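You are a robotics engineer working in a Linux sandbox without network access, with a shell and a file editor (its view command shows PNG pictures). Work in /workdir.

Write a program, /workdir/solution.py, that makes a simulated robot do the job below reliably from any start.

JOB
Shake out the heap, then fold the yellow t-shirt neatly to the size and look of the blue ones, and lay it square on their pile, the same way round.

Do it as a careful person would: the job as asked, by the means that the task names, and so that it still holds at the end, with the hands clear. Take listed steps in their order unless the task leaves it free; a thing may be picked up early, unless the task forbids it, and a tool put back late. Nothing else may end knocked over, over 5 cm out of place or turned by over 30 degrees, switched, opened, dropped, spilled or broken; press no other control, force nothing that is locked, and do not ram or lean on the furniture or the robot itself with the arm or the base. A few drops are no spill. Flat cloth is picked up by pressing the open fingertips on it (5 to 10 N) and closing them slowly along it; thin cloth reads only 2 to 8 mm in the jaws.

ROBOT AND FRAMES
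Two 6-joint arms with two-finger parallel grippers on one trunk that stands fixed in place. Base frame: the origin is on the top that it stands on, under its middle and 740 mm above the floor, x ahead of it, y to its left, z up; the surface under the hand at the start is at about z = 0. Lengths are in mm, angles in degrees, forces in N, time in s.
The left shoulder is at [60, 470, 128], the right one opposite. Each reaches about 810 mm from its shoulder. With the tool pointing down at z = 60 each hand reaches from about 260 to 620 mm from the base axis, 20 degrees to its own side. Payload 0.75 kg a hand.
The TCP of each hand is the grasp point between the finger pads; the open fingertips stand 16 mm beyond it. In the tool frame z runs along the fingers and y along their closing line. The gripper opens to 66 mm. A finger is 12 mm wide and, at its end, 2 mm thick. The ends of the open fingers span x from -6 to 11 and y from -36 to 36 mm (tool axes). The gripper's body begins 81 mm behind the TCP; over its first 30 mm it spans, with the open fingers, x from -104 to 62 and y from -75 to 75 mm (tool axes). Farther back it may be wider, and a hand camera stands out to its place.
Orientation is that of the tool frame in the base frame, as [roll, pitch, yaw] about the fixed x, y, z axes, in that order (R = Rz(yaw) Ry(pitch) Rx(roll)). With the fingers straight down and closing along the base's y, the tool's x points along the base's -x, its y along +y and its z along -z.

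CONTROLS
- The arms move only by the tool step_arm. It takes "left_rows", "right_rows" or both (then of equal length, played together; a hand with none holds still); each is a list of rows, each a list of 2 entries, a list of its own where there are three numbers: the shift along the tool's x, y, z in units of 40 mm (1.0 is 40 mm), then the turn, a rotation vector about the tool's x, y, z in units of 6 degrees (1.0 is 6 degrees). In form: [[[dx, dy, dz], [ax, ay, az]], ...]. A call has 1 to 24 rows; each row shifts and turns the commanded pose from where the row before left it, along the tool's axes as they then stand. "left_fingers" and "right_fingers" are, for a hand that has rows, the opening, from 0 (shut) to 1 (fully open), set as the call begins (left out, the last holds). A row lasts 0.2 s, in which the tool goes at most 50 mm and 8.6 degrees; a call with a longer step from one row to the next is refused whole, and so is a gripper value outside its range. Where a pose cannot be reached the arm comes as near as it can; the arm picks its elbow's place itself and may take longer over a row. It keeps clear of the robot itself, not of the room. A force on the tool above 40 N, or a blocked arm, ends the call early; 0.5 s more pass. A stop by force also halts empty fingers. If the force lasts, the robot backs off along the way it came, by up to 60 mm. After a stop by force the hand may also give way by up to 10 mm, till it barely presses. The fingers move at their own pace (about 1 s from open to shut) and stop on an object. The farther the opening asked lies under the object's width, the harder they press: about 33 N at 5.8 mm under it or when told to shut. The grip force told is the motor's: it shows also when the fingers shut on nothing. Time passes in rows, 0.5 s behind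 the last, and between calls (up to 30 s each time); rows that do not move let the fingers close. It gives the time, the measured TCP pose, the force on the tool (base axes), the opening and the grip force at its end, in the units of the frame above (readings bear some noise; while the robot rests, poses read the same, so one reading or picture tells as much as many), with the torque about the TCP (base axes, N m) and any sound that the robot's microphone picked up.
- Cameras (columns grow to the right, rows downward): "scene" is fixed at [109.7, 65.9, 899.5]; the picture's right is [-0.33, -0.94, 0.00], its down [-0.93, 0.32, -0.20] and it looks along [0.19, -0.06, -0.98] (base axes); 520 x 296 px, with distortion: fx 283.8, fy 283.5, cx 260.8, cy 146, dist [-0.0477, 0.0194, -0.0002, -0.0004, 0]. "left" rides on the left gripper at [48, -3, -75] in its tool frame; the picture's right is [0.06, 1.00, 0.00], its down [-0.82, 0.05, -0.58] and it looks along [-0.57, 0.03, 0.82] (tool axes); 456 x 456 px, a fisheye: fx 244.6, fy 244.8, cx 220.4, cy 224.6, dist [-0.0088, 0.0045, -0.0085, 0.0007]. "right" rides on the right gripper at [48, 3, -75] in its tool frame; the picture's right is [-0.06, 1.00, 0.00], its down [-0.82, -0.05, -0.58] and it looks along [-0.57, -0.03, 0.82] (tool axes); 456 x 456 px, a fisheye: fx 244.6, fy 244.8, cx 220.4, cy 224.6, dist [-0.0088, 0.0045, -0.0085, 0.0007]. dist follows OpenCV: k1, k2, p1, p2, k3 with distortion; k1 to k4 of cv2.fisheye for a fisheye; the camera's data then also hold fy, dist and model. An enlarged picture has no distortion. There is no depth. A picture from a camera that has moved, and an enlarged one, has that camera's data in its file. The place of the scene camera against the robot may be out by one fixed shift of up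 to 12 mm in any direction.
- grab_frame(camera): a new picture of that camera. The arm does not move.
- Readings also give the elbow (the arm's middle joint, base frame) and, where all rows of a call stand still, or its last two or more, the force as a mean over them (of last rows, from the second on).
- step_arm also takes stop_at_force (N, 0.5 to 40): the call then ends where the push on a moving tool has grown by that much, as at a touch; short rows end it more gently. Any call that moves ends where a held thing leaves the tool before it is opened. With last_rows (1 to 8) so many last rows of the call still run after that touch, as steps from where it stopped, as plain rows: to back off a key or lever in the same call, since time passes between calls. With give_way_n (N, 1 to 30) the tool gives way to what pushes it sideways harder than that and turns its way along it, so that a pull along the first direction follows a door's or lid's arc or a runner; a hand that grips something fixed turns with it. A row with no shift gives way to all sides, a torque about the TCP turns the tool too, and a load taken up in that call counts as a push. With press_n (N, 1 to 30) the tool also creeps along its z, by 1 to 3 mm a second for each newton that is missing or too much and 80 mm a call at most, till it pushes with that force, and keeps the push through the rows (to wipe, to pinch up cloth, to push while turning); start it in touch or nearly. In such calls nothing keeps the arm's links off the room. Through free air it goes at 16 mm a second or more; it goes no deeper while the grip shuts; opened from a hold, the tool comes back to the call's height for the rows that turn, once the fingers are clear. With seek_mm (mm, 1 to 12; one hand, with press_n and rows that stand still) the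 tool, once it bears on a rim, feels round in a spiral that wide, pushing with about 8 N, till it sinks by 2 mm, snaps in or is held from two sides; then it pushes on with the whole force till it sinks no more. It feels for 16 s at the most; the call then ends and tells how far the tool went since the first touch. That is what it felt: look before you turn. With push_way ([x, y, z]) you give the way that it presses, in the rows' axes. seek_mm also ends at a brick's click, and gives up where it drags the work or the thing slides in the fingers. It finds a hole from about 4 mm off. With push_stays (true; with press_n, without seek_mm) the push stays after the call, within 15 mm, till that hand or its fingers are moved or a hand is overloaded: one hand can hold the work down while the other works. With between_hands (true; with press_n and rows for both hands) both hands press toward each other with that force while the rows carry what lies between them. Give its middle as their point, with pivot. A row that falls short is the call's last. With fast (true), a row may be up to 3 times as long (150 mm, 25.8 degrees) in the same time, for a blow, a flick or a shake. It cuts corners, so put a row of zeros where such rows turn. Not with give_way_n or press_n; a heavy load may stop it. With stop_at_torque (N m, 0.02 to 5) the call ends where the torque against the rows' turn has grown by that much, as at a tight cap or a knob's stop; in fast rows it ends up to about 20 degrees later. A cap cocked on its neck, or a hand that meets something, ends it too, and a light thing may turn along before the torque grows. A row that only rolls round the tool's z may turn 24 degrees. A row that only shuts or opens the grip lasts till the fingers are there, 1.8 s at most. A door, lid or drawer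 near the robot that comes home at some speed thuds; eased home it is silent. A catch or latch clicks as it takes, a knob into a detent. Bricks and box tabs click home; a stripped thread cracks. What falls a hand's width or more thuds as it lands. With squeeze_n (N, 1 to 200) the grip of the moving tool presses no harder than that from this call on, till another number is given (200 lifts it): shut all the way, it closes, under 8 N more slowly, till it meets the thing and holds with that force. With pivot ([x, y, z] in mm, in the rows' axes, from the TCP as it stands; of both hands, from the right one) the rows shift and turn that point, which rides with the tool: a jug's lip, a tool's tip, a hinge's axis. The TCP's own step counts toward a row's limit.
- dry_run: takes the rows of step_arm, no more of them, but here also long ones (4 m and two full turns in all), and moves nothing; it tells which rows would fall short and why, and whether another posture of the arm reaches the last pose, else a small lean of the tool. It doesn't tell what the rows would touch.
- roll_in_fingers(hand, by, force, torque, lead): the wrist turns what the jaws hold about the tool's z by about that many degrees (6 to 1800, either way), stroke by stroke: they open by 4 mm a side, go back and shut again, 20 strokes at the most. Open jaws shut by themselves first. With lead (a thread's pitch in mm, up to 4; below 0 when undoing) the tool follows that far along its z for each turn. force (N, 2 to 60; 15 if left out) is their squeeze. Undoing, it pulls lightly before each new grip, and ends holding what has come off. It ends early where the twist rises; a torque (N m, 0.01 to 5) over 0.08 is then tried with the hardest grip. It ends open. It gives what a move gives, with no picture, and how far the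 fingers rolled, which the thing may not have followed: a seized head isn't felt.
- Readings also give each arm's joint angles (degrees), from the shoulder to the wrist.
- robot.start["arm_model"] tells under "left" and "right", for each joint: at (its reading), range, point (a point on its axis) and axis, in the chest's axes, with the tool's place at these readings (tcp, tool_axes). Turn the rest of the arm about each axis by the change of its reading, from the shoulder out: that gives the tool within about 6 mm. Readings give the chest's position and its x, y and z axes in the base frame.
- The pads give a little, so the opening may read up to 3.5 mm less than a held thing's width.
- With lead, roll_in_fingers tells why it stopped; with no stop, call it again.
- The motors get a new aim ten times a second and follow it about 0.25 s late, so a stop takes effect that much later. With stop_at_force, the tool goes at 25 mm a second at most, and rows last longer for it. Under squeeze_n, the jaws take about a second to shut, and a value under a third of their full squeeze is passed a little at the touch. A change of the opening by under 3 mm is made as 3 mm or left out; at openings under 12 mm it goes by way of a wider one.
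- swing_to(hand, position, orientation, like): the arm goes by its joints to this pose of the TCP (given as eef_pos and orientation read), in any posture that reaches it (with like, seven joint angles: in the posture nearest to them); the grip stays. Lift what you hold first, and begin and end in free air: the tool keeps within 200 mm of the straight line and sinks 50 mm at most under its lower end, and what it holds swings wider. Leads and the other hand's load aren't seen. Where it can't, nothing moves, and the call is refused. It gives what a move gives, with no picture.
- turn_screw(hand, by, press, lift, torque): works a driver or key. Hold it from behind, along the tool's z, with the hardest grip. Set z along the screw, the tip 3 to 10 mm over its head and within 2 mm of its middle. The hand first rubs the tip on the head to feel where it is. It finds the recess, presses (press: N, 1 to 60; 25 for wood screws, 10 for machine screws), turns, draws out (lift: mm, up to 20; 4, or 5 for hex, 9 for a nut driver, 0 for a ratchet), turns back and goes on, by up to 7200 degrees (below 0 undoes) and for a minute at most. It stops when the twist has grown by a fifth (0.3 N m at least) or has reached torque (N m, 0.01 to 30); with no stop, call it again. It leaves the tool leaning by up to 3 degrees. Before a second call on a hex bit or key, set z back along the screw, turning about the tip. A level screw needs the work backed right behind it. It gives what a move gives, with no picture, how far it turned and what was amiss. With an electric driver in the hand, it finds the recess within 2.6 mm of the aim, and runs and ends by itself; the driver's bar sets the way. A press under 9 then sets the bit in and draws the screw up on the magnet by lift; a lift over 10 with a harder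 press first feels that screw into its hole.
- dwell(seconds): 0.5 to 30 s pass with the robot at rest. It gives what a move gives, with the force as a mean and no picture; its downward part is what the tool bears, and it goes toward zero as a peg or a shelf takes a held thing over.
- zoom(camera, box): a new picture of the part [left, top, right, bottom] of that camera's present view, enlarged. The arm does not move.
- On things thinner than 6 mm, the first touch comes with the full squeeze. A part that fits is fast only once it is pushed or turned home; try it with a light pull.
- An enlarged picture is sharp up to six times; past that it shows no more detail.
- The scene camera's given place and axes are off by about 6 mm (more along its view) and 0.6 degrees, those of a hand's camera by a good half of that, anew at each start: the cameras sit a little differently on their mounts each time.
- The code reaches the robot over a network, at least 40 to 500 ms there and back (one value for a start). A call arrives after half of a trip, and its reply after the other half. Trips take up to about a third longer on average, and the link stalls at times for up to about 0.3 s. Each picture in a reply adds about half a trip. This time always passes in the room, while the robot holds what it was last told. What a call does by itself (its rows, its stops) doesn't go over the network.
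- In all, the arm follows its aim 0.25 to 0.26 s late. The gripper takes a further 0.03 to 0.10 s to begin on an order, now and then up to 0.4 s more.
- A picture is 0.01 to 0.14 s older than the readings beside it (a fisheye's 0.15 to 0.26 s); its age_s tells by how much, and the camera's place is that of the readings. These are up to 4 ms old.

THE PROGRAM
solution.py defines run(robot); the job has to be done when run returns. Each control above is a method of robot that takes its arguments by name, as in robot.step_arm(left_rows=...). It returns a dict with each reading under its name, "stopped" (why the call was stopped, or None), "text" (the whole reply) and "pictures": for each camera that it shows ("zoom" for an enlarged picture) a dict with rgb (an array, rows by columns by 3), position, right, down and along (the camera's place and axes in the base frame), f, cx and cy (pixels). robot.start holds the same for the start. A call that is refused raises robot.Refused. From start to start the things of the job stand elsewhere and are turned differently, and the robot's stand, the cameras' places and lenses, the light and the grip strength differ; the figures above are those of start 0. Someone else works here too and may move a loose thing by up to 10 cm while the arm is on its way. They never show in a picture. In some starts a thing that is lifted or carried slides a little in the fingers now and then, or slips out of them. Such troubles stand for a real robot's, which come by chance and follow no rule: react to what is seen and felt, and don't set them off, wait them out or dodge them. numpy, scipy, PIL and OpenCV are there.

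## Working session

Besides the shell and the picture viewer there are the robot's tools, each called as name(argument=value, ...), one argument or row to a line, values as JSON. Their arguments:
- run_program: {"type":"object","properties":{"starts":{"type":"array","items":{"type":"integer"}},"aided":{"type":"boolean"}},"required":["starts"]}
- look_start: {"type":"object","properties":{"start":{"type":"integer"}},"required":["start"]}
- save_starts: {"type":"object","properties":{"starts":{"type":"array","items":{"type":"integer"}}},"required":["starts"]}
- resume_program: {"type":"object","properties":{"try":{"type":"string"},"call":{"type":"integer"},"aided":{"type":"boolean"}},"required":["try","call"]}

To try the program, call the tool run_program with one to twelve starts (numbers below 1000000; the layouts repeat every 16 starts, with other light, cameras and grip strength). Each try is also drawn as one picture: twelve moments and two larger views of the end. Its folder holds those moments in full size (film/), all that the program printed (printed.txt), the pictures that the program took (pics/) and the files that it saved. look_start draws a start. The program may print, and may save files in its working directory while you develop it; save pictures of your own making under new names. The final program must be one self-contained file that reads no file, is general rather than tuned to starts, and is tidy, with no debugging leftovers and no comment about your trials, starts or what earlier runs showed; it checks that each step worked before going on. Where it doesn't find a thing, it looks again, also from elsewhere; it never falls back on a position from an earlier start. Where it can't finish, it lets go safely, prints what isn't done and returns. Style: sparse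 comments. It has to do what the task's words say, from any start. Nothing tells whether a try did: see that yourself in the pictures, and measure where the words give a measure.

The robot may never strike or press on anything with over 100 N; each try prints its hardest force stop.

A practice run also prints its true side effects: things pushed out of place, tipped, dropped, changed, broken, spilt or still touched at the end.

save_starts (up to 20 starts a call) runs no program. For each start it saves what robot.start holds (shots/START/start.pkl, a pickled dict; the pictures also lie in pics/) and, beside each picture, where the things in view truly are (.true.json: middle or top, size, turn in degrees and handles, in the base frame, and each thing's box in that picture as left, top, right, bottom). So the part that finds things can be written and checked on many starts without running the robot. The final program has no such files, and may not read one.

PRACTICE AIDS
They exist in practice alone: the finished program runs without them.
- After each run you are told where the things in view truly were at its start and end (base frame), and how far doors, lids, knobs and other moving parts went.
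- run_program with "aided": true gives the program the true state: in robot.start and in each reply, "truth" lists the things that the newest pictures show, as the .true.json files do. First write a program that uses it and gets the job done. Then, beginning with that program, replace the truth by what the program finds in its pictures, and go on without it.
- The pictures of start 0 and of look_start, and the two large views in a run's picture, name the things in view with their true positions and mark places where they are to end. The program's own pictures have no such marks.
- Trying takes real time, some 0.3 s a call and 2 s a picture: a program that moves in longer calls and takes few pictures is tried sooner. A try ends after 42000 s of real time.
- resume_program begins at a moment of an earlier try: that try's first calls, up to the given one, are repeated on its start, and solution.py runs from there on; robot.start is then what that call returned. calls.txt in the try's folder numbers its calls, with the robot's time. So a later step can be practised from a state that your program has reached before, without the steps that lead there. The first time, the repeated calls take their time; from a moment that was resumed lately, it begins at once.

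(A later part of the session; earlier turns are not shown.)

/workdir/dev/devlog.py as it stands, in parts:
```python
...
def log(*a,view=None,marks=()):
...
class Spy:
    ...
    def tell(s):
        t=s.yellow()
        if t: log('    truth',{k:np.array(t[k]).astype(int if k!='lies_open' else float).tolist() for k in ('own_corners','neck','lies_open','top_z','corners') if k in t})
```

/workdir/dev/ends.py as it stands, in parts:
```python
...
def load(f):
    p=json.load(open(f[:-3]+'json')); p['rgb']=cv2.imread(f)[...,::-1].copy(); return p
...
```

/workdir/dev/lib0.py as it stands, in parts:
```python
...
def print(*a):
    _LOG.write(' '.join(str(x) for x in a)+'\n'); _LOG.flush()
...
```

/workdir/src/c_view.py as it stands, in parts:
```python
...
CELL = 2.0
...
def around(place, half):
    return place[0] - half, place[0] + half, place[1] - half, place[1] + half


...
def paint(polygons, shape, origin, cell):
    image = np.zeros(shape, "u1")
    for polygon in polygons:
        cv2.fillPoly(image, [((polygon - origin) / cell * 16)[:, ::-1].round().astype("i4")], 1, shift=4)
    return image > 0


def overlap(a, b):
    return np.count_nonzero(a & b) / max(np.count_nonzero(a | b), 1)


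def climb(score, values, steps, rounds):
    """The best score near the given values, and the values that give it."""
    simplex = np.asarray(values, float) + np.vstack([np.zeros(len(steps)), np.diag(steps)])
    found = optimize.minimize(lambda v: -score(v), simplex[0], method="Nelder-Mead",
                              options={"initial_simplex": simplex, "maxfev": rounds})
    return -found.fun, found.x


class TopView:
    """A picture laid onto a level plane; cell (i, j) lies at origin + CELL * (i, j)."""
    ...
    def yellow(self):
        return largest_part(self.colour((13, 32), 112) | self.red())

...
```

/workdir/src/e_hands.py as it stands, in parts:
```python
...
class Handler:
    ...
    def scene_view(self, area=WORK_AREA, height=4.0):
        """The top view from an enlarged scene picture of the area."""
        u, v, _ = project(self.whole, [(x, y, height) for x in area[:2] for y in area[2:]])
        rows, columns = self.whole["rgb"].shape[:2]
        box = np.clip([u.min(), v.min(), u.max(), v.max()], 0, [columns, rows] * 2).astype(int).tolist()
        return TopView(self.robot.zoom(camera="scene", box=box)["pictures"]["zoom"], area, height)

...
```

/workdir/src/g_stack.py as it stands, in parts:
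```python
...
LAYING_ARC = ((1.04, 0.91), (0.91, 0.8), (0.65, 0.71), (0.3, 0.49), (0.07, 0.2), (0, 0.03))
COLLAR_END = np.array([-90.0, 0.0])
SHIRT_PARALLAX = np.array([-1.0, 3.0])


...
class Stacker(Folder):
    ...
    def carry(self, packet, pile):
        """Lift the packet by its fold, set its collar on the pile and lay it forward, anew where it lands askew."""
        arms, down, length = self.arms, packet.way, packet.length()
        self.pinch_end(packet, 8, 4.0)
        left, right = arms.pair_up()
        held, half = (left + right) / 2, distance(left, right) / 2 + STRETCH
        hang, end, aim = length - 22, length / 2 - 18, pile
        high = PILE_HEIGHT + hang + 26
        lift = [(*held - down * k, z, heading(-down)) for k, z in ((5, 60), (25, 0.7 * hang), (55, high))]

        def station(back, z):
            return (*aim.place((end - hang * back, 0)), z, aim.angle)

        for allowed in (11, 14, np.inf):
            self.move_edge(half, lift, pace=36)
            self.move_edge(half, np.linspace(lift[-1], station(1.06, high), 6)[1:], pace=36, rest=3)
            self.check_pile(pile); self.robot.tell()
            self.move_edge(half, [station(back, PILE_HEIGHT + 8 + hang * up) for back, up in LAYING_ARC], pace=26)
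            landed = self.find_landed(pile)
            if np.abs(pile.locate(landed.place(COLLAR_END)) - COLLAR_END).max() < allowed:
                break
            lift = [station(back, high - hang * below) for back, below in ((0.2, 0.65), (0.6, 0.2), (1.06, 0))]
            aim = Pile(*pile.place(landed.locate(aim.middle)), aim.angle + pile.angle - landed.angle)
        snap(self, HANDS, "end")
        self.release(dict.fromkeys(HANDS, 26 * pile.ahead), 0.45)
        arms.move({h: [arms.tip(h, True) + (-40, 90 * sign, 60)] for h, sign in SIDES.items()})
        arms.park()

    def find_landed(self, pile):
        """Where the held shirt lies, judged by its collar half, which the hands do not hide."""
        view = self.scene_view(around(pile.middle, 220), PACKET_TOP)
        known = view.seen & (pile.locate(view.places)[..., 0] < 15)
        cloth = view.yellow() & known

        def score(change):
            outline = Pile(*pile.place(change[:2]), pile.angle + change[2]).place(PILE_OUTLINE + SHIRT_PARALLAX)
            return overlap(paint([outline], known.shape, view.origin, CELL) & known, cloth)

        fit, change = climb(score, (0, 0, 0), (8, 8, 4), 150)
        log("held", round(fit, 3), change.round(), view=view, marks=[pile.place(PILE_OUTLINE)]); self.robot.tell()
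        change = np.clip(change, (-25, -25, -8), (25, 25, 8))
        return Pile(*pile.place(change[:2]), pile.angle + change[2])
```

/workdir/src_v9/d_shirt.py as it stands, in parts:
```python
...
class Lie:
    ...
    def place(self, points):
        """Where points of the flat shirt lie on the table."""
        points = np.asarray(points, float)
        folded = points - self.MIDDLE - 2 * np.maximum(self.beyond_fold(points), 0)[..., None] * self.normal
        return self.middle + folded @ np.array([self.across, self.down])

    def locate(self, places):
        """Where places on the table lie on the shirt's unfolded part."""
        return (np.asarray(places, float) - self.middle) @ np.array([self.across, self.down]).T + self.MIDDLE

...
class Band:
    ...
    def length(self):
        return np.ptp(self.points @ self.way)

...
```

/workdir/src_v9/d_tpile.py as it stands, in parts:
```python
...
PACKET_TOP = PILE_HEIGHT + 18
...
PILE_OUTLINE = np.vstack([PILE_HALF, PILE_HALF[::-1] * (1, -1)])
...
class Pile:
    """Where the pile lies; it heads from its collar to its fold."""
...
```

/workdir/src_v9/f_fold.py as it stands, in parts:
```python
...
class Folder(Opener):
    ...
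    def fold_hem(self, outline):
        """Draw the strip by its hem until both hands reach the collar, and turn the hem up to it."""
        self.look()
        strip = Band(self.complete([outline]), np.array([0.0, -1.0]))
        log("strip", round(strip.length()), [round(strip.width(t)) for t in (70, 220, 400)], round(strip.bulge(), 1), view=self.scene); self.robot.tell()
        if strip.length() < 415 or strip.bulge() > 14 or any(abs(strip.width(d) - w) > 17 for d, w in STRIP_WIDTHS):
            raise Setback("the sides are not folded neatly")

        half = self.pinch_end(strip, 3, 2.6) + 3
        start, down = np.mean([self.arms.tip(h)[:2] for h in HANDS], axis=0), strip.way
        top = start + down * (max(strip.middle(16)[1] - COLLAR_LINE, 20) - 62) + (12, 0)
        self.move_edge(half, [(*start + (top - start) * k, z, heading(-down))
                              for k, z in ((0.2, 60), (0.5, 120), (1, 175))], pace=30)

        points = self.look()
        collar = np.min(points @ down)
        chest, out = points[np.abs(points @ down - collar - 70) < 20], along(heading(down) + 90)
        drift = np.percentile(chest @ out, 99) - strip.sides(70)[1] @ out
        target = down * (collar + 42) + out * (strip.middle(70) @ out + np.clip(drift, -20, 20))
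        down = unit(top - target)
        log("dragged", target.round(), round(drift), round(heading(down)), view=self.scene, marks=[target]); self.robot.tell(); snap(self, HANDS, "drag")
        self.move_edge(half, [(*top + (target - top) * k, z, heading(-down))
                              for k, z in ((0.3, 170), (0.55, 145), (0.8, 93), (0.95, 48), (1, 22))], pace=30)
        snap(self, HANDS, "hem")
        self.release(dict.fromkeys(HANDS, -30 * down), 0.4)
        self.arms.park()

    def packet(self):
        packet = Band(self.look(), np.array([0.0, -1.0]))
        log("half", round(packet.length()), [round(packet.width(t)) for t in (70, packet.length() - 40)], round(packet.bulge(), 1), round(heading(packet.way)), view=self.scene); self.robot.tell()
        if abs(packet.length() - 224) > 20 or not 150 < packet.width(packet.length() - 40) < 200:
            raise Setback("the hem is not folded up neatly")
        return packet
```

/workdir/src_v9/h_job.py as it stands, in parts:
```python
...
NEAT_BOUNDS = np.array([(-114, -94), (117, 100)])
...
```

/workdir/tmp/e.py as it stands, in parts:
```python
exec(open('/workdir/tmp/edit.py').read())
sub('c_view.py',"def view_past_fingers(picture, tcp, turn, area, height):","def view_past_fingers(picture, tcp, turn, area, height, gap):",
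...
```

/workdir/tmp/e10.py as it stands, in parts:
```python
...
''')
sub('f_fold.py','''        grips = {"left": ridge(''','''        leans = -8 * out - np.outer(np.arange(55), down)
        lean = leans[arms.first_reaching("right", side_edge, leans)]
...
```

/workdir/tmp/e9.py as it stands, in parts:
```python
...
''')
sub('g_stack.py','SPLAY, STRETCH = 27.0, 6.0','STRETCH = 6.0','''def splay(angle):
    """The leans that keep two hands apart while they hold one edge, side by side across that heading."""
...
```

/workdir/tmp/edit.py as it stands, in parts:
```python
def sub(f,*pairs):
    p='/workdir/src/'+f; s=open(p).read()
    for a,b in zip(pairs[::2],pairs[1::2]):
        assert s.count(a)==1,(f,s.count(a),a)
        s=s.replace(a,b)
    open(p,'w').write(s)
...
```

```bash
cd /workdir; cat src/a_head.py src/e_hands.py
```

```text
"""Shake out a heaped yellow t-shirt, fold it like the blue ones and lay it on their pile.

Lengths are in mm and angles in degrees, in the base frame. Places of a hand are those of its fingertips.
"""
import cv2
import numpy as np
from scipy import ndimage, optimize, stats
from scipy.spatial.transform import Rotation

HANDS = ("left", "right")
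SIDES = {"left": 1, "right": -1}
TIME_LIMIT = 2000.0


class Setback(Exception):
    """A step did not work; the hands let go and the robot looks again."""


class Miss(Setback):
    """A grip did not come about, and the shirt lies undisturbed."""


def unit(v):
    v = np.asarray(v, float)
    return v / (np.linalg.norm(v) + 1e-9)


def heading(v):
    return np.degrees(np.arctan2(v[1], v[0]))


def along(angle):
    return np.array([np.cos(np.radians(angle)), np.sin(np.radians(angle))])


def wrap(angle, period=360.0):
    return (angle + period / 2) % period - period / 2


def distance(a, b):
    return float(np.linalg.norm(np.asarray(a)[:2] - np.asarray(b)[:2]))



# ---------------------------------------------------------------- handling cloth

OPENING = 0.6
PRESS, LIGHT_PRESS = 6.0, 3.0
HOVER = 34.0
MAST_CLEARANCE = 165.0


def grip_yaw(hand, place, wanted):
    """The yaw nearest to the wanted one at which both fingertips lie level and the hand clears the mast."""
    out = float(bearing(hand, place))
    if not np.linalg.norm(reaching_leans(hand, [*place, 8.0])) < 4:
        return out
    if np.linalg.norm(place) < MAST_CLEARANCE:
        wanted = heading(place) + wrap(wanted - heading(place), 180)
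        return out + np.clip(wrap(wanted - out), -150, 150)
    return out + wrap(wanted - out, 180)


class Grip:
    """Where the open fingertips come down, how the hand stands and sweeps, and the least thickness that it must get."""

    def __init__(self, place, yaw, lean, sweep, least):
        self.place, self.yaw, self.lean, self.sweep, self.least = place, yaw, lean, sweep, least


def ridge(hand, place, way, least=1.4):
    """A grip that pinches up a ridge of cloth, along the way if the hand can turn so."""
    return Grip(place, grip_yaw(hand, place, way), np.zeros(2), np.zeros(2), least)


def scoop(hand, edge, way, lean, opening=OPENING, least=1.4):
    """A grip on all layers at an edge: the outer finger comes down beside them and sweeps that way, in beneath."""
    half = 33 * opening
    place = edge + along(way) * (half - 14)
    return Grip(place, free_yaw(hand, place, way - 90), lean, along(way) * half, least)


def register(seen_by_hand, scene, cloth, place):
    """The shift that, with a slight turn, lays the hand's view on the scene camera's, and how well they then agree."""
    span = 20
    rays = seen_by_hand.points - seen_by_hand.camera
    nearness = np.exp(-np.sum((seen_by_hand.places - place) ** 2, axis=-1) / (2 * 65.0 ** 2))
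    weight = 2 * nearness * (rays[..., 2] / np.linalg.norm(rays, axis=-1)) ** 4 * seen_by_hand.seen
    patch = (np.where(seen_by_hand.yellow(), 1, -1) * weight).astype("f4")
    cells = np.moveaxis(np.indices(np.add(patch.shape, 2 * span)), 0, -1) - span
    shifts = CELL * cells[:2 * span + 1, :2 * span + 1]
    matches = []
    for turn in range(-9, 10):
        axes = np.array([along(turn), along(turn + 90)])
        known = scene.at(np.where(cloth, 1, -1) * scene.seen, place + (seen_by_hand.origin + CELL * cells - place) @ axes)
        shared = cv2.matchTemplate(known, patch, cv2.TM_CCORR)
        possible = cv2.matchTemplate(np.abs(known), np.abs(patch), cv2.TM_CCORR)
        score = shared - 0.9 * possible - 0.06 * np.sum(shifts ** 2, axis=-1) - 0.5 * turn ** 2
        best = np.unravel_index(score.argmax(), score.shape)
        matches.append((score[best], shifts[best] @ axes, shared[best] / (possible[best] + 1)))
    return max(matches, key=lambda match: match[0])[1:]


def has_moved(before, after):
    """Whether a mask now covers much that lay well outside it."""
    return np.count_nonzero(after & (ndimage.distance_transform_edt(~before) * CELL > 10)) * CELL ** 2 > 1200


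class Handler:
    """Looks at the shirt, pinches it and lets it go."""

    def __init__(self, robot):
        self.robot = robot
        self.arms = Arms(robot)
        self.scene = self.cloth = self.pile = None
        self.misses = 0
        self.whole = robot.grab_frame(camera="scene")["pictures"]["scene"]
        for hand in HANDS:
            self.arms.offset[hand][2] = 3.0

    def scene_view(self, area=WORK_AREA, height=4.0):
        """The top view from an enlarged scene picture of the area."""
        u, v, _ = project(self.whole, [(x, y, height) for x in area[:2] for y in area[2:]])
        rows, columns = self.whole["rgb"].shape[:2]
        box = np.clip([u.min(), v.min(), u.max(), v.max()], 0, [columns, rows] * 2).astype(int).tolist()
        return TopView(self.robot.zoom(camera="scene", box=box)["pictures"]["zoom"], area, height)

    def hand_view(self, hand, area, height, gap=0.0):
        picture = dict(self.robot.grab_frame(camera=hand)["pictures"][hand])
        picture["position"] = np.asarray(picture["position"]) - self.arms.offset[hand]
        tcp, turn = self.arms.pose(hand)
        return view_past_fingers(picture, tcp - self.arms.offset[hand], turn, area, height, gap)

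    def view_from_above(self, hand, place, yaw, area, height):
        self.arms.move({hand: [(*place, 350)]}, {hand: yaw}, leans=UPRIGHT, rest=2)
        view = self.hand_view(hand, area, height)
        self.arms.park([hand])
        return view

    def wide_view(self, hand, place, area, height):
        """The scene camera's top view, completed by what a hand sees from high above a place."""
        extra = self.view_from_above(hand, place, 0.0, area, height)
        view = self.scene_view(area, height)
        view.rgb[~view.seen] = extra.rgb[~view.seen]
        view.seen |= extra.seen
        return view

    def look(self, height=4.0, area=WORK_AREA):
        """Find the yellow shirt; gives the places that it covers."""
        self.scene = self.scene_view(area, height)
        for place in ((250, 250), (420, 300)):
            if self.scene.yellow().sum() * CELL ** 2 < 9000 and self.arms.width("left") > 12:
                self.scene = self.wide_view("left", place, area, height)
        self.cloth = self.scene.yellow()
        if self.cloth.sum() * CELL ** 2 < 6000:
            raise Setback("the yellow shirt is not in sight")
        return self.scene.places[self.cloth]

    def complete(self, outlines):
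        """Take the shirt to lie within these outlines wherever the scene camera cannot see."""
        self.cloth |= paint(outlines, self.cloth.shape, self.scene.origin, CELL) & ~self.scene.seen
        self.scene.seen[:] = True
        return self.scene.places[self.cloth]

    def inside(self, place, depth=17.0):
        """The place that lies so deep in the cloth from its outline nearest to the given place."""
        points = self.scene.places[self.cloth]
        edge = points[np.linalg.norm(points - place, axis=1).argmin()]
        return edge + depth * unit(points[np.linalg.norm(points - edge, axis=1) < 45].mean(0) - edge)

    def edge_along(self, start, way):
        """Where a line from a place in the cloth first leaves it."""
        steps = np.arange(300.0)
        return start + way * steps[np.argmin(self.scene.at(self.cloth, start + np.outer(steps, way)) > 0.5)]

    def can_pinch(self, hand, place):
        return (205 < distance(place, SHOULDER[hand]) < 700 and np.linalg.norm(place) > 115 and 60 < place[0] < 490
                and self.pile.gap(place) > 33)

    def sight(self, hand, place, height):
        """Correct the hand's offset by what its camera sees around the place."""
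        view = self.hand_view(hand, around(place, 130), height, self.arms.width(hand) - 10)
        shift, agreement = register(view, self.scene, self.cloth, place)
        log("sight", hand, place.round(), shift, round(agreement, 3), self.arms.offset[hand].round(1), view=view)
        if agreement < 0.9 or np.linalg.norm(shift) > 14:
            if has_moved(self.cloth, self.scene_view(height=self.scene.height).yellow()):
                raise Miss("the shirt has been moved")
        if agreement > 0.85:
            self.arms.offset[hand][:2] -= shift

    def pinch(self, grips, opening=OPENING, floor=0.0, height=0.0, travel=100.0):
        """Take hold of cloth of some height on a firm floor, each hand with its grip."""
        arms, ways = self.arms, {}
        for hand, grip in grips.items():
            beyond = grip.place + 20 * along(grip.yaw)
            x, y, z = arms.tip(hand)
            ways[hand] = [(x, y, max(z, floor + travel - 30)), (*beyond, floor + travel),
                          (*beyond, floor + height + HOVER)]
        arms.move(ways, {h: grip.yaw for h, grip in grips.items()}, opening, rest=1,
                  leans={h: grip.lean for h, grip in grips.items()})
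        for hand, grip in grips.items():
            self.sight(hand, grip.place, floor + height + 4)
        aims = {h: grip.place + arms.lag(h)[:2] for h, grip in grips.items()}
        arms.move({h: [(*aim, floor + height + 24), (*aim, floor + height / 2 + 9)] for h, aim in aims.items()}, pace=14)
        self.touch_down(grips)
        scoops = {h: grip.sweep for h, grip in grips.items() if grip.sweep.any()}
        ridges = {h: grip.sweep for h, grip in grips.items() if h not in scoops}
        if not floor:
            for hand in ridges:
                arms.offset[hand][2] += np.clip(arms.tip(hand)[2], -8, 8) / 2
        if scoops:
            self.close(scoops, 0.0, LIGHT_PRESS)
        if ridges:
            self.close(ridges, 0.11, PRESS)
            arms.stay(ridges, 2, 0.0)
        for hand, grip in grips.items():
            if not self.holds(hand) or (arms.width(hand) < grip.least and self.misses < 2):
                raise Miss(f"the {hand} hand has not got all the cloth")

    def touch_down(self, hands):
        arms = self.arms
        for rows in (4, 3, 3, 4):
            before = {h: arms.tip(h)[2] for h in hands}
            arms.stay(hands, rows, press_n=PRESS)
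            if all(arms.readings[h + "_force"][2] > PRESS + 2 or before[h] - arms.tip(h)[2] < 2 for h in hands):
                return

    def close(self, sweeps, opening, push):
        arms = self.arms
        try:
            arms.play({h: [(arms.command[h][0] + np.r_[sweep * part, 0], arms.command[h][1])
                           for part in (0.3, 0.6, 0.85, 1, 1)] for h, sweep in sweeps.items()}, opening, press_n=push)
        except Setback:
            arms.stay(sweeps, 4, 0.0)

    def holds(self, hand):
        return 0.6 < self.arms.width(hand) < 14

    def check_hold(self, hands):
        for hand in hands:
            if not self.holds(hand):
                raise Setback(f"the {hand} hand has lost the cloth")

    def release(self, sweeps, opening):
        """Let go and brush the held edge flat."""
        self.check_hold(sweeps)
        self.arms.stay(sweeps, 2, opening)
        tips = {h: self.arms.tip(h, True) + (*sweep, 2) for h, sweep in sweeps.items()}
        self.arms.move({h: [tip, tip + (*np.multiply(sweeps[h], 0.3), 45)] for h, tip in tips.items()}, pace=30)

    def let_go(self, hands=HANDS):
        """Set down on the table whatever the hands hold, open them and draw them back."""
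        arms = self.arms
        for _ in range(4):
            try:
                tips = {h: arms.tip(h) for h in hands if self.holds(h)}
                if any(tip[2] > 90 or tip[0] > 490 for tip in tips.values()):
                    arms.park([h for h in hands if h not in tips])
                    shift = (290, 60) - np.mean(list(tips.values()), axis=0)[:2]
                    arms.move({h: [(*tip[:2] + shift, z) for z in (max(tip[2], 200), 70)] for h, tip in tips.items()})
                arms.stay(hands, 2, OPENING)
                return arms.park(hands)
            except Setback as trouble:
                print("While letting go:", trouble)

    def persist(self, step, hands=HANDS):
        """Carry out a step, anew where its grip misses."""
        try:
            for self.misses in range(4):
                try:
                    return step()
                except Miss as miss:
                    print("Gripping again:", miss); log("SETBACK", miss)
                    self.let_go(hands)
        finally:
            self.misses = 0
        raise Setback("the grip keeps missing")
```

```bash
cd /workdir; cat > dev/cal.py <<'E'
import sys,glob,re,pickle,cv2,numpy as np
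for f in sorted(glob.glob('/workdir/src/*.py')): exec(open(f).read())
np.set_printoptions(suppress=True,linewidth=200)
A=[]
for run in sys.argv[1:]:
  for d in sorted(glob.glob('/workdir/runs/%03d_*'%int(run)),key=lambda d:int(d.split('start')[-1])):
    R=pickle.load(open(d+'/rec.pkl','rb')); L=open(d+'/log.txt').read(); s=int(d.split('start')[-1]); hs=[]
    for m in re.finditer(r'<v(\d+)> (held|laid) (.*)',L):
        get=lambda w:Pile(*map(float,re.findall(w+r' \[ *([-\d.]+) +([-\d.]+)\] ([-\d]+)',L[:m.start()])[-1]))
        laid=m.group(2)=='laid'
        v=int(m.group(1))-1-(laid and '> side' in L)
        rs=[r for r in R if r['v']==v]
        if not rs: continue
        P=get('bare' if laid else 'pile'); view=TopView(rs[0 if laid else -1]['pic'],around(P.middle,220),PACKET_TOP)
        if not laid:
            known=view.seen&(P.locate(view.places)[...,0]<15); cloth=view.yellow()&known
            fit,c=climb(lambda c:overlap(paint([P.place(PILE_OUTLINE+c)],known.shape,view.origin,CELL)&known,cloth),(0,0),(8,8),80)
            hs.append(c)
        else:
            loc=P.locate(view.places[view.yellow()]); e=np.array([loc.min(0),loc.max(0)])-NEAT_BOUNDS
            ln=float(re.findall(r'half (\d+)',L[:m.start()])[-1])
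            A.append([s,len(hs),ln,*hs[0],*hs[-1],e[0,0],e[1,0],e[0,1],e[1,1],e[:,0].mean(),e[:,1].mean(),231+e[1,0]-e[0,0],rs[0]['k'].get('camera')=='scene']); hs=[]
A=np.array(A,float); print('start n packet first_x first_y last_x last_y back front right left cx cy len scene'); print(A.round().astype(int)); print(A.mean(0).round(1)); print(A.std(0).round(1))
print('cx-lastx',(A[:,11]-A[:,5]).mean(),(A[:,11]-A[:,5]).std(),'cy-lasty',(A[:,12]-A[:,6]).mean(),(A[:,12]-A[:,6]).std(),'len-packet',(A[:,13]-A[:,2]).mean(),(A[:,13]-A[:,2]).std())
E
python3 dev/cal.py 50
```

```text
start n packet first_x first_y last_x last_y back front right left cx cy len scene
[[160   1 223  -7   2  -7   2  -2  -1   4  -1  -2   2 232   1]
 [161   1 222  -6  11  -6  11   2  -2   6   7   0   7 227   1]
 [162   2 216 -20   0  -7   5  -2   1  -2   6  -1   2 234   1]
 [164   1 218  -8   1  -8   1   0  -5 -14 -21  -3 -18 226   0]
 [166   2 221 -23  -3   2   0   6   9   0   9   8   4 234   1]
 [168   1 221 -11   2 -11   2  -6  -3   4   3  -5   4 234   1]
 [169   1 223 -11   1 -11   1 -10   1   6  -5  -5   0 242   1]
 [170   2 224 -22   4  -3  -8   9  24  -3  16  16   6 246   1]
 [170   2 223 -20   8  -1   4  10  20   8  12  15  10 241   1]
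 [171   2 220 -13   9  -4   2   2   6  -5  -1   4  -3 236   0]
 [171   1 222 -13   8 -13   8  -9  -3  12   4  -6   8 237   0]
 [173   2 219  -8  16  -4   1   3  -4  -1  -3  -1  -2 224   1]
 [174   1 218  -2  -2  -2  -2   4  -2   4  -3   1   0 225   1]
 [175   2 227 -22   3  -5 -12  -2  19 -15   9   9  -3 252   1]
 [175   2 227 -26  -2  -6 -14  -1  18 -15  15   8   0 250   1]
 [175   2 231 -20  -2  -9  -2  -5  14  -4  12   5   4 250   1]]
[169.    1.6 222.2 -14.5   3.5  -5.9  -0.1  -0.2   5.7  -1.    3.6   2.8   1.3 236.9   0.8]
[4.9 0.5 3.7 7.1 5.2 3.9 6.4 5.7 9.8 8.  9.  6.7 6.2 8.9 0.4]
cx-lastx 8.6272692175687 4.893086751317964 cy-lasty 1.4272687522338958 7.821920765281115 len-packet 14.715474347893299 6.153399187189482
```

```bash
cd /workdir; cp -r src src_v10; python3 - <<'E'
exec(open('/workdir/tmp/edit.py').read())
sub('f_fold.py','(collar + 42)','(collar + 31)')
sub('f_fold.py','packet.length() - 224) > 20','packet.length() - 218) > 20')
sub('g_stack.py','''COLLAR_END = np.array([-90.0, 0.0])
SHIRT_PARALLAX = np.array([-1.0, 3.0])
''','''SHIRT_PARALLAX = np.array([-6.0, 2.0])
''')
sub('g_stack.py','hang, end, aim = length - 22, length / 2 - 18, pile','hang, end = length - 22, np.array([length / 2 - 15, 0])')
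sub('g_stack.py','return (*aim.place((end - hang * back, 0)), z, aim.angle)','return (*pile.place(end - (hang * back, 0)), z, pile.angle)')
sub('g_stack.py','for allowed in (11, 14, np.inf):','for allowed in (13, 16, np.inf):')
sub('g_stack.py','''            landed = self.find_landed(pile)
            if np.abs(pile.locate(landed.place(COLLAR_END)) - COLLAR_END).max() < allowed:
''','''            error = self.landing_error(pile)
            if np.abs(error).max() < allowed:
''')
sub('g_stack.py','''            aim = Pile(*pile.place(landed.locate(aim.middle)), aim.angle + pile.angle - landed.angle)
''','''            end -= 0.75 * np.clip(error, -30, 30)
''')
sub('g_stack.py','anew where it lands askew','anew where it lands amiss')
s=open('/workdir/src/g_stack.py').read()
s=s[:s.index('    def find_landed')]+'''    def landing_error(self, pile):
        """How far the held shirt lies from the pile's edges, judged by its collar half, which the hands do not hide."""
        view = self.scene_view(around(pile.middle, 220), PACKET_TOP)
        known = view.seen & (pile.locate(view.places)[..., 0] < 15)
        cloth = view.yellow() & known

        def score(shift):
            outline = pile.place(PILE_OUTLINE + SHIRT_PARALLAX + shift)
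            return overlap(paint([outline], known.shape, view.origin, CELL) & known, cloth)

        log("held", 0.9, np.r_[climb(score, (0, 0), (8, 8), 80)[1].round(), 0], view=view, marks=[pile.place(PILE_OUTLINE)]); self.robot.tell()
        return climb(score, (0, 0), (8, 8), 80)[1]
'''
open('/workdir/src/g_stack.py','w').write(s)
E
bash dev/build.sh x19; timeout 500 python3 dev/mock.py 12 37:61:7 44:112:2 44:112:6 44:112:9 44:112:12 44:112:17 30:0:22 44:112:17 30:0:20 30:0:22 30:0:20 30:0:20 30:0:22 30:0:20 30:0:28 2>&1 | tail -15; grep -E "held|laid|half" tmp/mock*/log.txt | tail
```

```text
Starting over, as the shirt is not folded and stacked: the shirt does not lie open
Looking again: the shirt is still bunched
Looking again: the shirt is still bunched
Looking again: the shirt is still bunched
Looking again: the shirt is still bunched
Looking again: the shirt is still bunched
Looking again: the shirt is still bunched
Looking again: the shirt is still bunched
Looking again: the shirt is still bunched
Looking again: the shirt is still bunched
Looking again: the shirt is still bunched
Looking again: the shirt is still bunched
Looking again: the shirt is still bunched
END the shirt is not folded and stacked: the shirt does not lie open
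mock done 325 calls 765 s; cpu 17.8
tmp/mock_start3/log.txt:<v23> laid area 280
tmp/mock_start3/log.txt:<v27> laid area 280
tmp/mock_start3/log.txt:<v38> half area 280
tmp/mock_start7/log.txt:<v07> laid area 288
tmp/mock_start7/log.txt:<v11> laid area 288
tmp/mock_start7/log.txt:<v15> laid area 288
tmp/mock_start7/log.txt:<v19> laid area 288
tmp/mock_start7/log.txt:<v23> laid area 288
tmp/mock_start7/log.txt:<v27> laid area 288
tmp/mock_start7/log.txt:<v38> half area 288
```

run_program(
  starts=[176,178,179,180,181,182,183,186,187,188,190,191],
  aided=true,
)

```text
start 176: the program ran to its end; ended at 733 s after 357 calls; force stops 0; side effects: none; picture: runs/051_start176/film.png
truly, at the start (base frame, mm): yellow t-shirt middle [224.0, 17.0, 32.0], its own corners (two of the hem, then the upper outer ends) [[220.0, 96.0, 1.0], [228.0, 24.0, 1.0], [126.0, -32.0, 1.0], [301.0, 72.0, 1.0]], the middle of its top edge [202.0, -67.0, 5.0], 21% lying open; folded blue t-shirt middle [310.0, -349.0, 31.0], turned 93.0 degrees; folded blue t-shirt middle [298.0, -355.0, 10.0], turned 91.0 degrees
truly, at the end (base frame, mm): yellow t-shirt middle [320.0, -344.0, 55.0], its own corners (two of the hem, then the upper outer ends) [[242.0, -396.0, 66.0], [214.0, -310.0, 43.0], [293.0, -400.0, 60.0], [275.0, -319.0, 60.0]], the middle of its top edge [219.0, -350.0, 46.0], 26% lying open; folded blue t-shirt middle [306.0, -350.0, 31.0], turned 99.0 degrees; folded blue t-shirt middle [294.0, -360.0, 10.0], turned 96.0 degrees
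Starting over, as the shirt lies on the pile, but its collar is off the middle
Starting over, as the shirt is not folded and stacked: the left hand has not got all the cloth
Starting over, as the shirt is not folded and stacked: the left hand has not got all the cloth
Starting over, as the shirt is not folded and stacked: the left hand has not got all the cloth
Starting over, as the shirt is not folded and stacked: the left hand has not got all the cloth
Looking again: the right hand has not got all the cloth
END None

start 178: the program ran to its end; ended at 484 s after 226 calls; force stops 0; side effects: none; picture: runs/051_start178/film.png
truly, at the start (base frame, mm): yellow t-shirt middle [274.0, -33.0, 32.0], its own corners (two of the hem, then the upper outer ends) [[270.0, 46.0, 1.0], [278.0, -26.0, 1.0], [176.0, -82.0, 1.0], [351.0, 22.0, 1.0]], the middle of its top edge [252.0, -117.0, 5.0], 21% lying open; folded blue t-shirt middle [306.0, -359.0, 31.0], turned 115.0 degrees; folded blue t-shirt middle [298.0, -365.0, 10.0], turned 112.0 degrees
truly, at the end (base frame, mm): yellow t-shirt middle [316.0, -353.0, 55.0], its own corners (two of the hem, then the upper outer ends) [[244.0, -435.0, 52.0], [200.0, -361.0, 45.0], [303.0, -412.0, 57.0], [286.0, -334.0, 52.0]], the middle of its top edge [217.0, -398.0, 48.0], 27% lying open; folded blue t-shirt middle [309.0, -361.0, 31.0], turned 117.0 degrees; folded blue t-shirt middle [301.0, -362.0, 10.0], turned 115.0 degrees
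END None

start 179: the program ran to its end; ended at 255 s after 132 calls; force stops 0; side effects: none; picture: runs/051_start179/film.png
truly, at the start (base frame, mm): yellow t-shirt middle [224.0, 17.0, 32.0], its own corners (two of the hem, then the upper outer ends) [[220.0, 96.0, 1.0], [228.0, 24.0, 1.0], [126.0, -32.0, 1.0], [301.0, 72.0, 1.0]], the middle of its top edge [202.0, -67.0, 5.0], 21% lying open; folded blue t-shirt middle [325.0, -299.0, 31.0], turned 111.0 degrees; folded blue t-shirt middle [317.0, -307.0, 10.0], turned 108.0 degrees
truly, at the end (base frame, mm): yellow t-shirt middle [334.0, -285.0, 56.0], its own corners (two of the hem, then the upper outer ends) [[271.0, -386.0, 54.0], [256.0, -281.0, 57.0], [317.0, -352.0, 69.0], [304.0, -256.0, 51.0]], the middle of its top edge [230.0, -332.0, 43.0], 27% lying open; folded blue t-shirt middle [329.0, -281.0, 31.0], turned 114.0 degrees; folded blue t-shirt middle [321.0, -286.0, 10.0], turned 112.0 degrees
END None

start 180: the program ran to its end; ended at 224 s after 131 calls; force stops 0; side effects: none; picture: runs/051_start180/film.png
truly, at the start (base frame, mm): yellow t-shirt middle [202.0, 20.0, 35.0], its own corners (two of the hem, then the upper outer ends) [[158.0, 27.0, 1.0], [208.0, 47.0, 2.0], [318.0, 29.0, 1.0], [162.0, -38.0, 1.0]], the middle of its top edge [232.0, 19.0, 56.0], 18% lying open; folded blue t-shirt middle [308.0, -346.0, 31.0], turned 117.0 degrees; folded blue t-shirt middle [302.0, -351.0, 10.0], turned 114.0 degrees
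truly, at the end (base frame, mm): yellow t-shirt middle [313.0, -327.0, 57.0], its own corners (two of the hem, then the upper outer ends) [[241.0, -404.0, 49.0], [222.0, -302.0, 52.0], [295.0, -398.0, 67.0], [262.0, -324.0, 52.0]], the middle of its top edge [218.0, -381.0, 44.0], 27% lying open; folded blue t-shirt middle [310.0, -331.0, 31.0], turned 117.0 degrees; folded blue t-shirt middle [303.0, -335.0, 10.0], turned 114.0 degrees
END None

start 181: the program ran to its end; ended at 630 s after 352 calls; force stops 0; side effects: none; picture: runs/051_start181/film.png
truly, at the start (base frame, mm): yellow t-shirt middle [202.0, 20.0, 35.0], its own corners (two of the hem, then the upper outer ends) [[158.0, 27.0, 1.0], [208.0, 47.0, 2.0], [318.0, 29.0, 1.0], [162.0, -38.0, 1.0]], the middle of its top edge [232.0, 19.0, 56.0], 18% lying open; folded blue t-shirt middle [330.0, -344.0, 31.0], turned 85.0 degrees; folded blue t-shirt middle [320.0, -343.0, 10.0], turned 83.0 degrees
truly, at the end (base frame, mm): yellow t-shirt middle [342.0, -335.0, 54.0], its own corners (two of the hem, then the upper outer ends) [[241.0, -402.0, 54.0], [247.0, -313.0, 47.0], [299.0, -396.0, 62.0], [306.0, -304.0, 49.0]], the middle of its top edge [233.0, -349.0, 45.0], 27% lying open; folded blue t-shirt middle [334.0, -344.0, 31.0], turned 94.0 degrees; folded blue t-shirt middle [322.0, -350.0, 10.0], turned 93.0 degrees
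Starting over, as the shirt lies on the pile, but its size is off
END None

start 182: the program ran to its end; ended at 321 s after 165 calls; force stops 0; side effects: none; picture: runs/051_start182/film.png
truly, at the start (base frame, mm): yellow t-shirt middle [228.0, 20.0, 35.0], its own corners (two of the hem, then the upper outer ends) [[272.0, 13.0, 1.0], [222.0, -7.0, 2.0], [112.0, 10.0, 1.0], [268.0, 78.0, 1.0]], the middle of its top edge [198.0, 21.0, 56.0], 18% lying open; folded blue t-shirt middle [305.0, -332.0, 31.0], turned 66.0 degrees; folded blue t-shirt middle [296.0, -337.0, 10.0], turned 64.0 degrees
truly, at the end (base frame, mm): yellow t-shirt middle [312.0, -333.0, 55.0], its own corners (two of the hem, then the upper outer ends) [[210.0, -322.0, 50.0], [247.0, -272.0, 52.0], [249.0, -365.0, 64.0], [274.0, -288.0, 60.0]], the middle of its top edge [210.0, -286.0, 43.0], 28% lying open; folded blue t-shirt middle [295.0, -331.0, 31.0], turned 71.0 degrees; folded blue t-shirt middle [287.0, -331.0, 10.0], turned 70.0 degrees
END None

start 183: the program ran to its end; ended at 261 s after 134 calls; force stops 0; side effects: none; picture: runs/051_start183/film.png
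truly, at the start (base frame, mm): yellow t-shirt middle [256.0, -27.0, 32.0], its own corners (two of the hem, then the upper outer ends) [[260.0, -106.0, 1.0], [252.0, -34.0, 1.0], [354.0, 22.0, 1.0], [179.0, -82.0, 1.0]], the middle of its top edge [278.0, 57.0, 5.0], 21% lying open; folded blue t-shirt middle [304.0, -425.0, 31.0], turned 100.0 degrees; folded blue t-shirt middle [293.0, -437.0, 10.0], turned 98.0 degrees
truly, at the end (base frame, mm): yellow t-shirt middle [306.0, -421.0, 55.0], its own corners (two of the hem, then the upper outer ends) [[216.0, -508.0, 47.0], [198.0, -386.0, 46.0], [278.0, -460.0, 59.0], [264.0, -404.0, 50.0]], the middle of its top edge [200.0, -443.0, 43.0], 28% lying open; folded blue t-shirt middle [302.0, -423.0, 31.0], turned 105.0 degrees; folded blue t-shirt middle [292.0, -433.0, 10.0], turned 103.0 degrees
END None

start 186: the program ran to its end; ended at 308 s after 169 calls; force stops 0; side effects: none; picture: runs/051_start186/film.png
truly, at the start (base frame, mm): yellow t-shirt middle [202.0, 20.0, 35.0], its own corners (two of the hem, then the upper outer ends) [[158.0, 27.0, 1.0], [208.0, 47.0, 2.0], [318.0, 29.0, 1.0], [162.0, -38.0, 1.0]], the middle of its top edge [232.0, 19.0, 56.0], 18% lying open; folded blue t-shirt middle [283.0, -318.0, 31.0], turned 118.0 degrees; folded blue t-shirt middle [277.0, -323.0, 10.0], turned 115.0 degrees
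truly, at the end (base frame, mm): yellow t-shirt middle [301.0, -327.0, 55.0], its own corners (two of the hem, then the upper outer ends) [[243.0, -420.0, 54.0], [193.0, -322.0, 48.0], [287.0, -397.0, 57.0], [263.0, -312.0, 47.0]], the middle of its top edge [213.0, -392.0, 46.0], 27% lying open; folded blue t-shirt middle [293.0, -327.0, 31.0], turned 124.0 degrees; folded blue t-shirt middle [289.0, -332.0, 10.0], turned 122.0 degrees
Looking again: the right hand has not got all the cloth
Looking again: the right hand has not got all the cloth
END None

start 187: the program ran to its end; ended at 643 s after 327 calls; force stops 0; side effects: none; picture: runs/051_start187/film.png
truly, at the start (base frame, mm): yellow t-shirt middle [252.0, -30.0, 35.0], its own corners (two of the hem, then the upper outer ends) [[208.0, -23.0, 1.0], [258.0, -3.0, 2.0], [368.0, -21.0, 1.0], [212.0, -88.0, 1.0]], the middle of its top edge [282.0, -31.0, 56.0], 18% lying open; folded blue t-shirt middle [316.0, -422.0, 31.0], turned 79.0 degrees; folded blue t-shirt middle [306.0, -420.0, 10.0], turned 76.0 degrees
truly, at the end (base frame, mm): yellow t-shirt middle [336.0, -432.0, 56.0], its own corners (two of the hem, then the upper outer ends) [[242.0, -470.0, 45.0], [242.0, -404.0, 44.0], [286.0, -491.0, 69.0], [297.0, -385.0, 55.0]], the middle of its top edge [230.0, -423.0, 43.0], 26% lying open; folded blue t-shirt middle [316.0, -436.0, 31.0], turned 89.0 degrees; folded blue t-shirt middle [307.0, -438.0, 10.0], turned 88.0 degrees
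Starting over, as the shirt lies on the pile, but its collar is off the middle
END None

start 188: the program ran to its end; ended at 285 s after 147 calls; force stops 0; side effects: none; picture: runs/051_start188/film.png
truly, at the start (base frame, mm): yellow t-shirt middle [224.0, 17.0, 32.0], its own corners (two of the hem, then the upper outer ends) [[220.0, 96.0, 1.0], [228.0, 24.0, 1.0], [126.0, -32.0, 1.0], [301.0, 72.0, 1.0]], the middle of its top edge [202.0, -67.0, 5.0], 21% lying open; folded blue t-shirt middle [323.0, -369.0, 31.0], turned 72.0 degrees; folded blue t-shirt middle [313.0, -371.0, 10.0], turned 69.0 degrees
truly, at the end (base frame, mm): yellow t-shirt middle [313.0, -381.0, 55.0], its own corners (two of the hem, then the upper outer ends) [[193.0, -412.0, 51.0], [263.0, -325.0, 60.0], [258.0, -410.0, 63.0], [286.0, -318.0, 52.0]], the middle of its top edge [208.0, -348.0, 43.0], 27% lying open; folded blue t-shirt middle [305.0, -372.0, 31.0], turned 75.0 degrees; folded blue t-shirt middle [296.0, -369.0, 10.0], turned 73.0 degrees
END None

start 190: the program ran to its end; ended at 278 s after 158 calls; force stops 0; side effects: none; picture: runs/051_start190/film.png
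truly, at the start (base frame, mm): yellow t-shirt middle [206.0, 23.0, 32.0], its own corners (two of the hem, then the upper outer ends) [[210.0, -56.0, 1.0], [202.0, 16.0, 1.0], [304.0, 72.0, 1.0], [129.0, -32.0, 1.0]], the middle of its top edge [228.0, 107.0, 5.0], 21% lying open; folded blue t-shirt middle [325.0, -353.0, 31.0], turned 88.0 degrees; folded blue t-shirt middle [315.0, -353.0, 10.0], turned 85.0 degrees
truly, at the end (base frame, mm): yellow t-shirt middle [328.0, -336.0, 56.0], its own corners (two of the hem, then the upper outer ends) [[244.0, -379.0, 49.0], [243.0, -312.0, 52.0], [282.0, -371.0, 69.0], [303.0, -293.0, 54.0]], the middle of its top edge [216.0, -346.0, 43.0], 27% lying open; folded blue t-shirt middle [324.0, -340.0, 31.0], turned 96.0 degrees; folded blue t-shirt middle [311.0, -347.0, 10.0], turned 94.0 degrees
END None

start 191: the program ran to its end; ended at 475 s after 238 calls; force stops 0; side effects: none; picture: runs/051_start191/film.png
truly, at the start (base frame, mm): yellow t-shirt middle [228.0, 20.0, 35.0], its own corners (two of the hem, then the upper outer ends) [[272.0, 13.0, 1.0], [222.0, -7.0, 2.0], [112.0, 10.0, 1.0], [268.0, 78.0, 1.0]], the middle of its top edge [198.0, 21.0, 56.0], 18% lying open; folded blue t-shirt middle [254.0, -301.0, 31.0], turned 86.0 degrees; folded blue t-shirt middle [244.0, -301.0, 10.0], turned 84.0 degrees
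truly, at the end (base frame, mm): yellow t-shirt middle [256.0, -291.0, 53.0], its own corners (two of the hem, then the upper outer ends) [[167.0, -369.0, 47.0], [131.0, -250.0, 51.0], [220.0, -354.0, 57.0], [230.0, -247.0, 51.0]], the middle of its top edge [150.0, -325.0, 45.0], 28% lying open; folded blue t-shirt middle [248.0, -289.0, 31.0], turned 101.0 degrees; folded blue t-shirt middle [237.0, -300.0, 10.0], turned 99.0 degrees
Starting over, as the shirt is not folded and stacked: the sides are not folded neatly
END None
```

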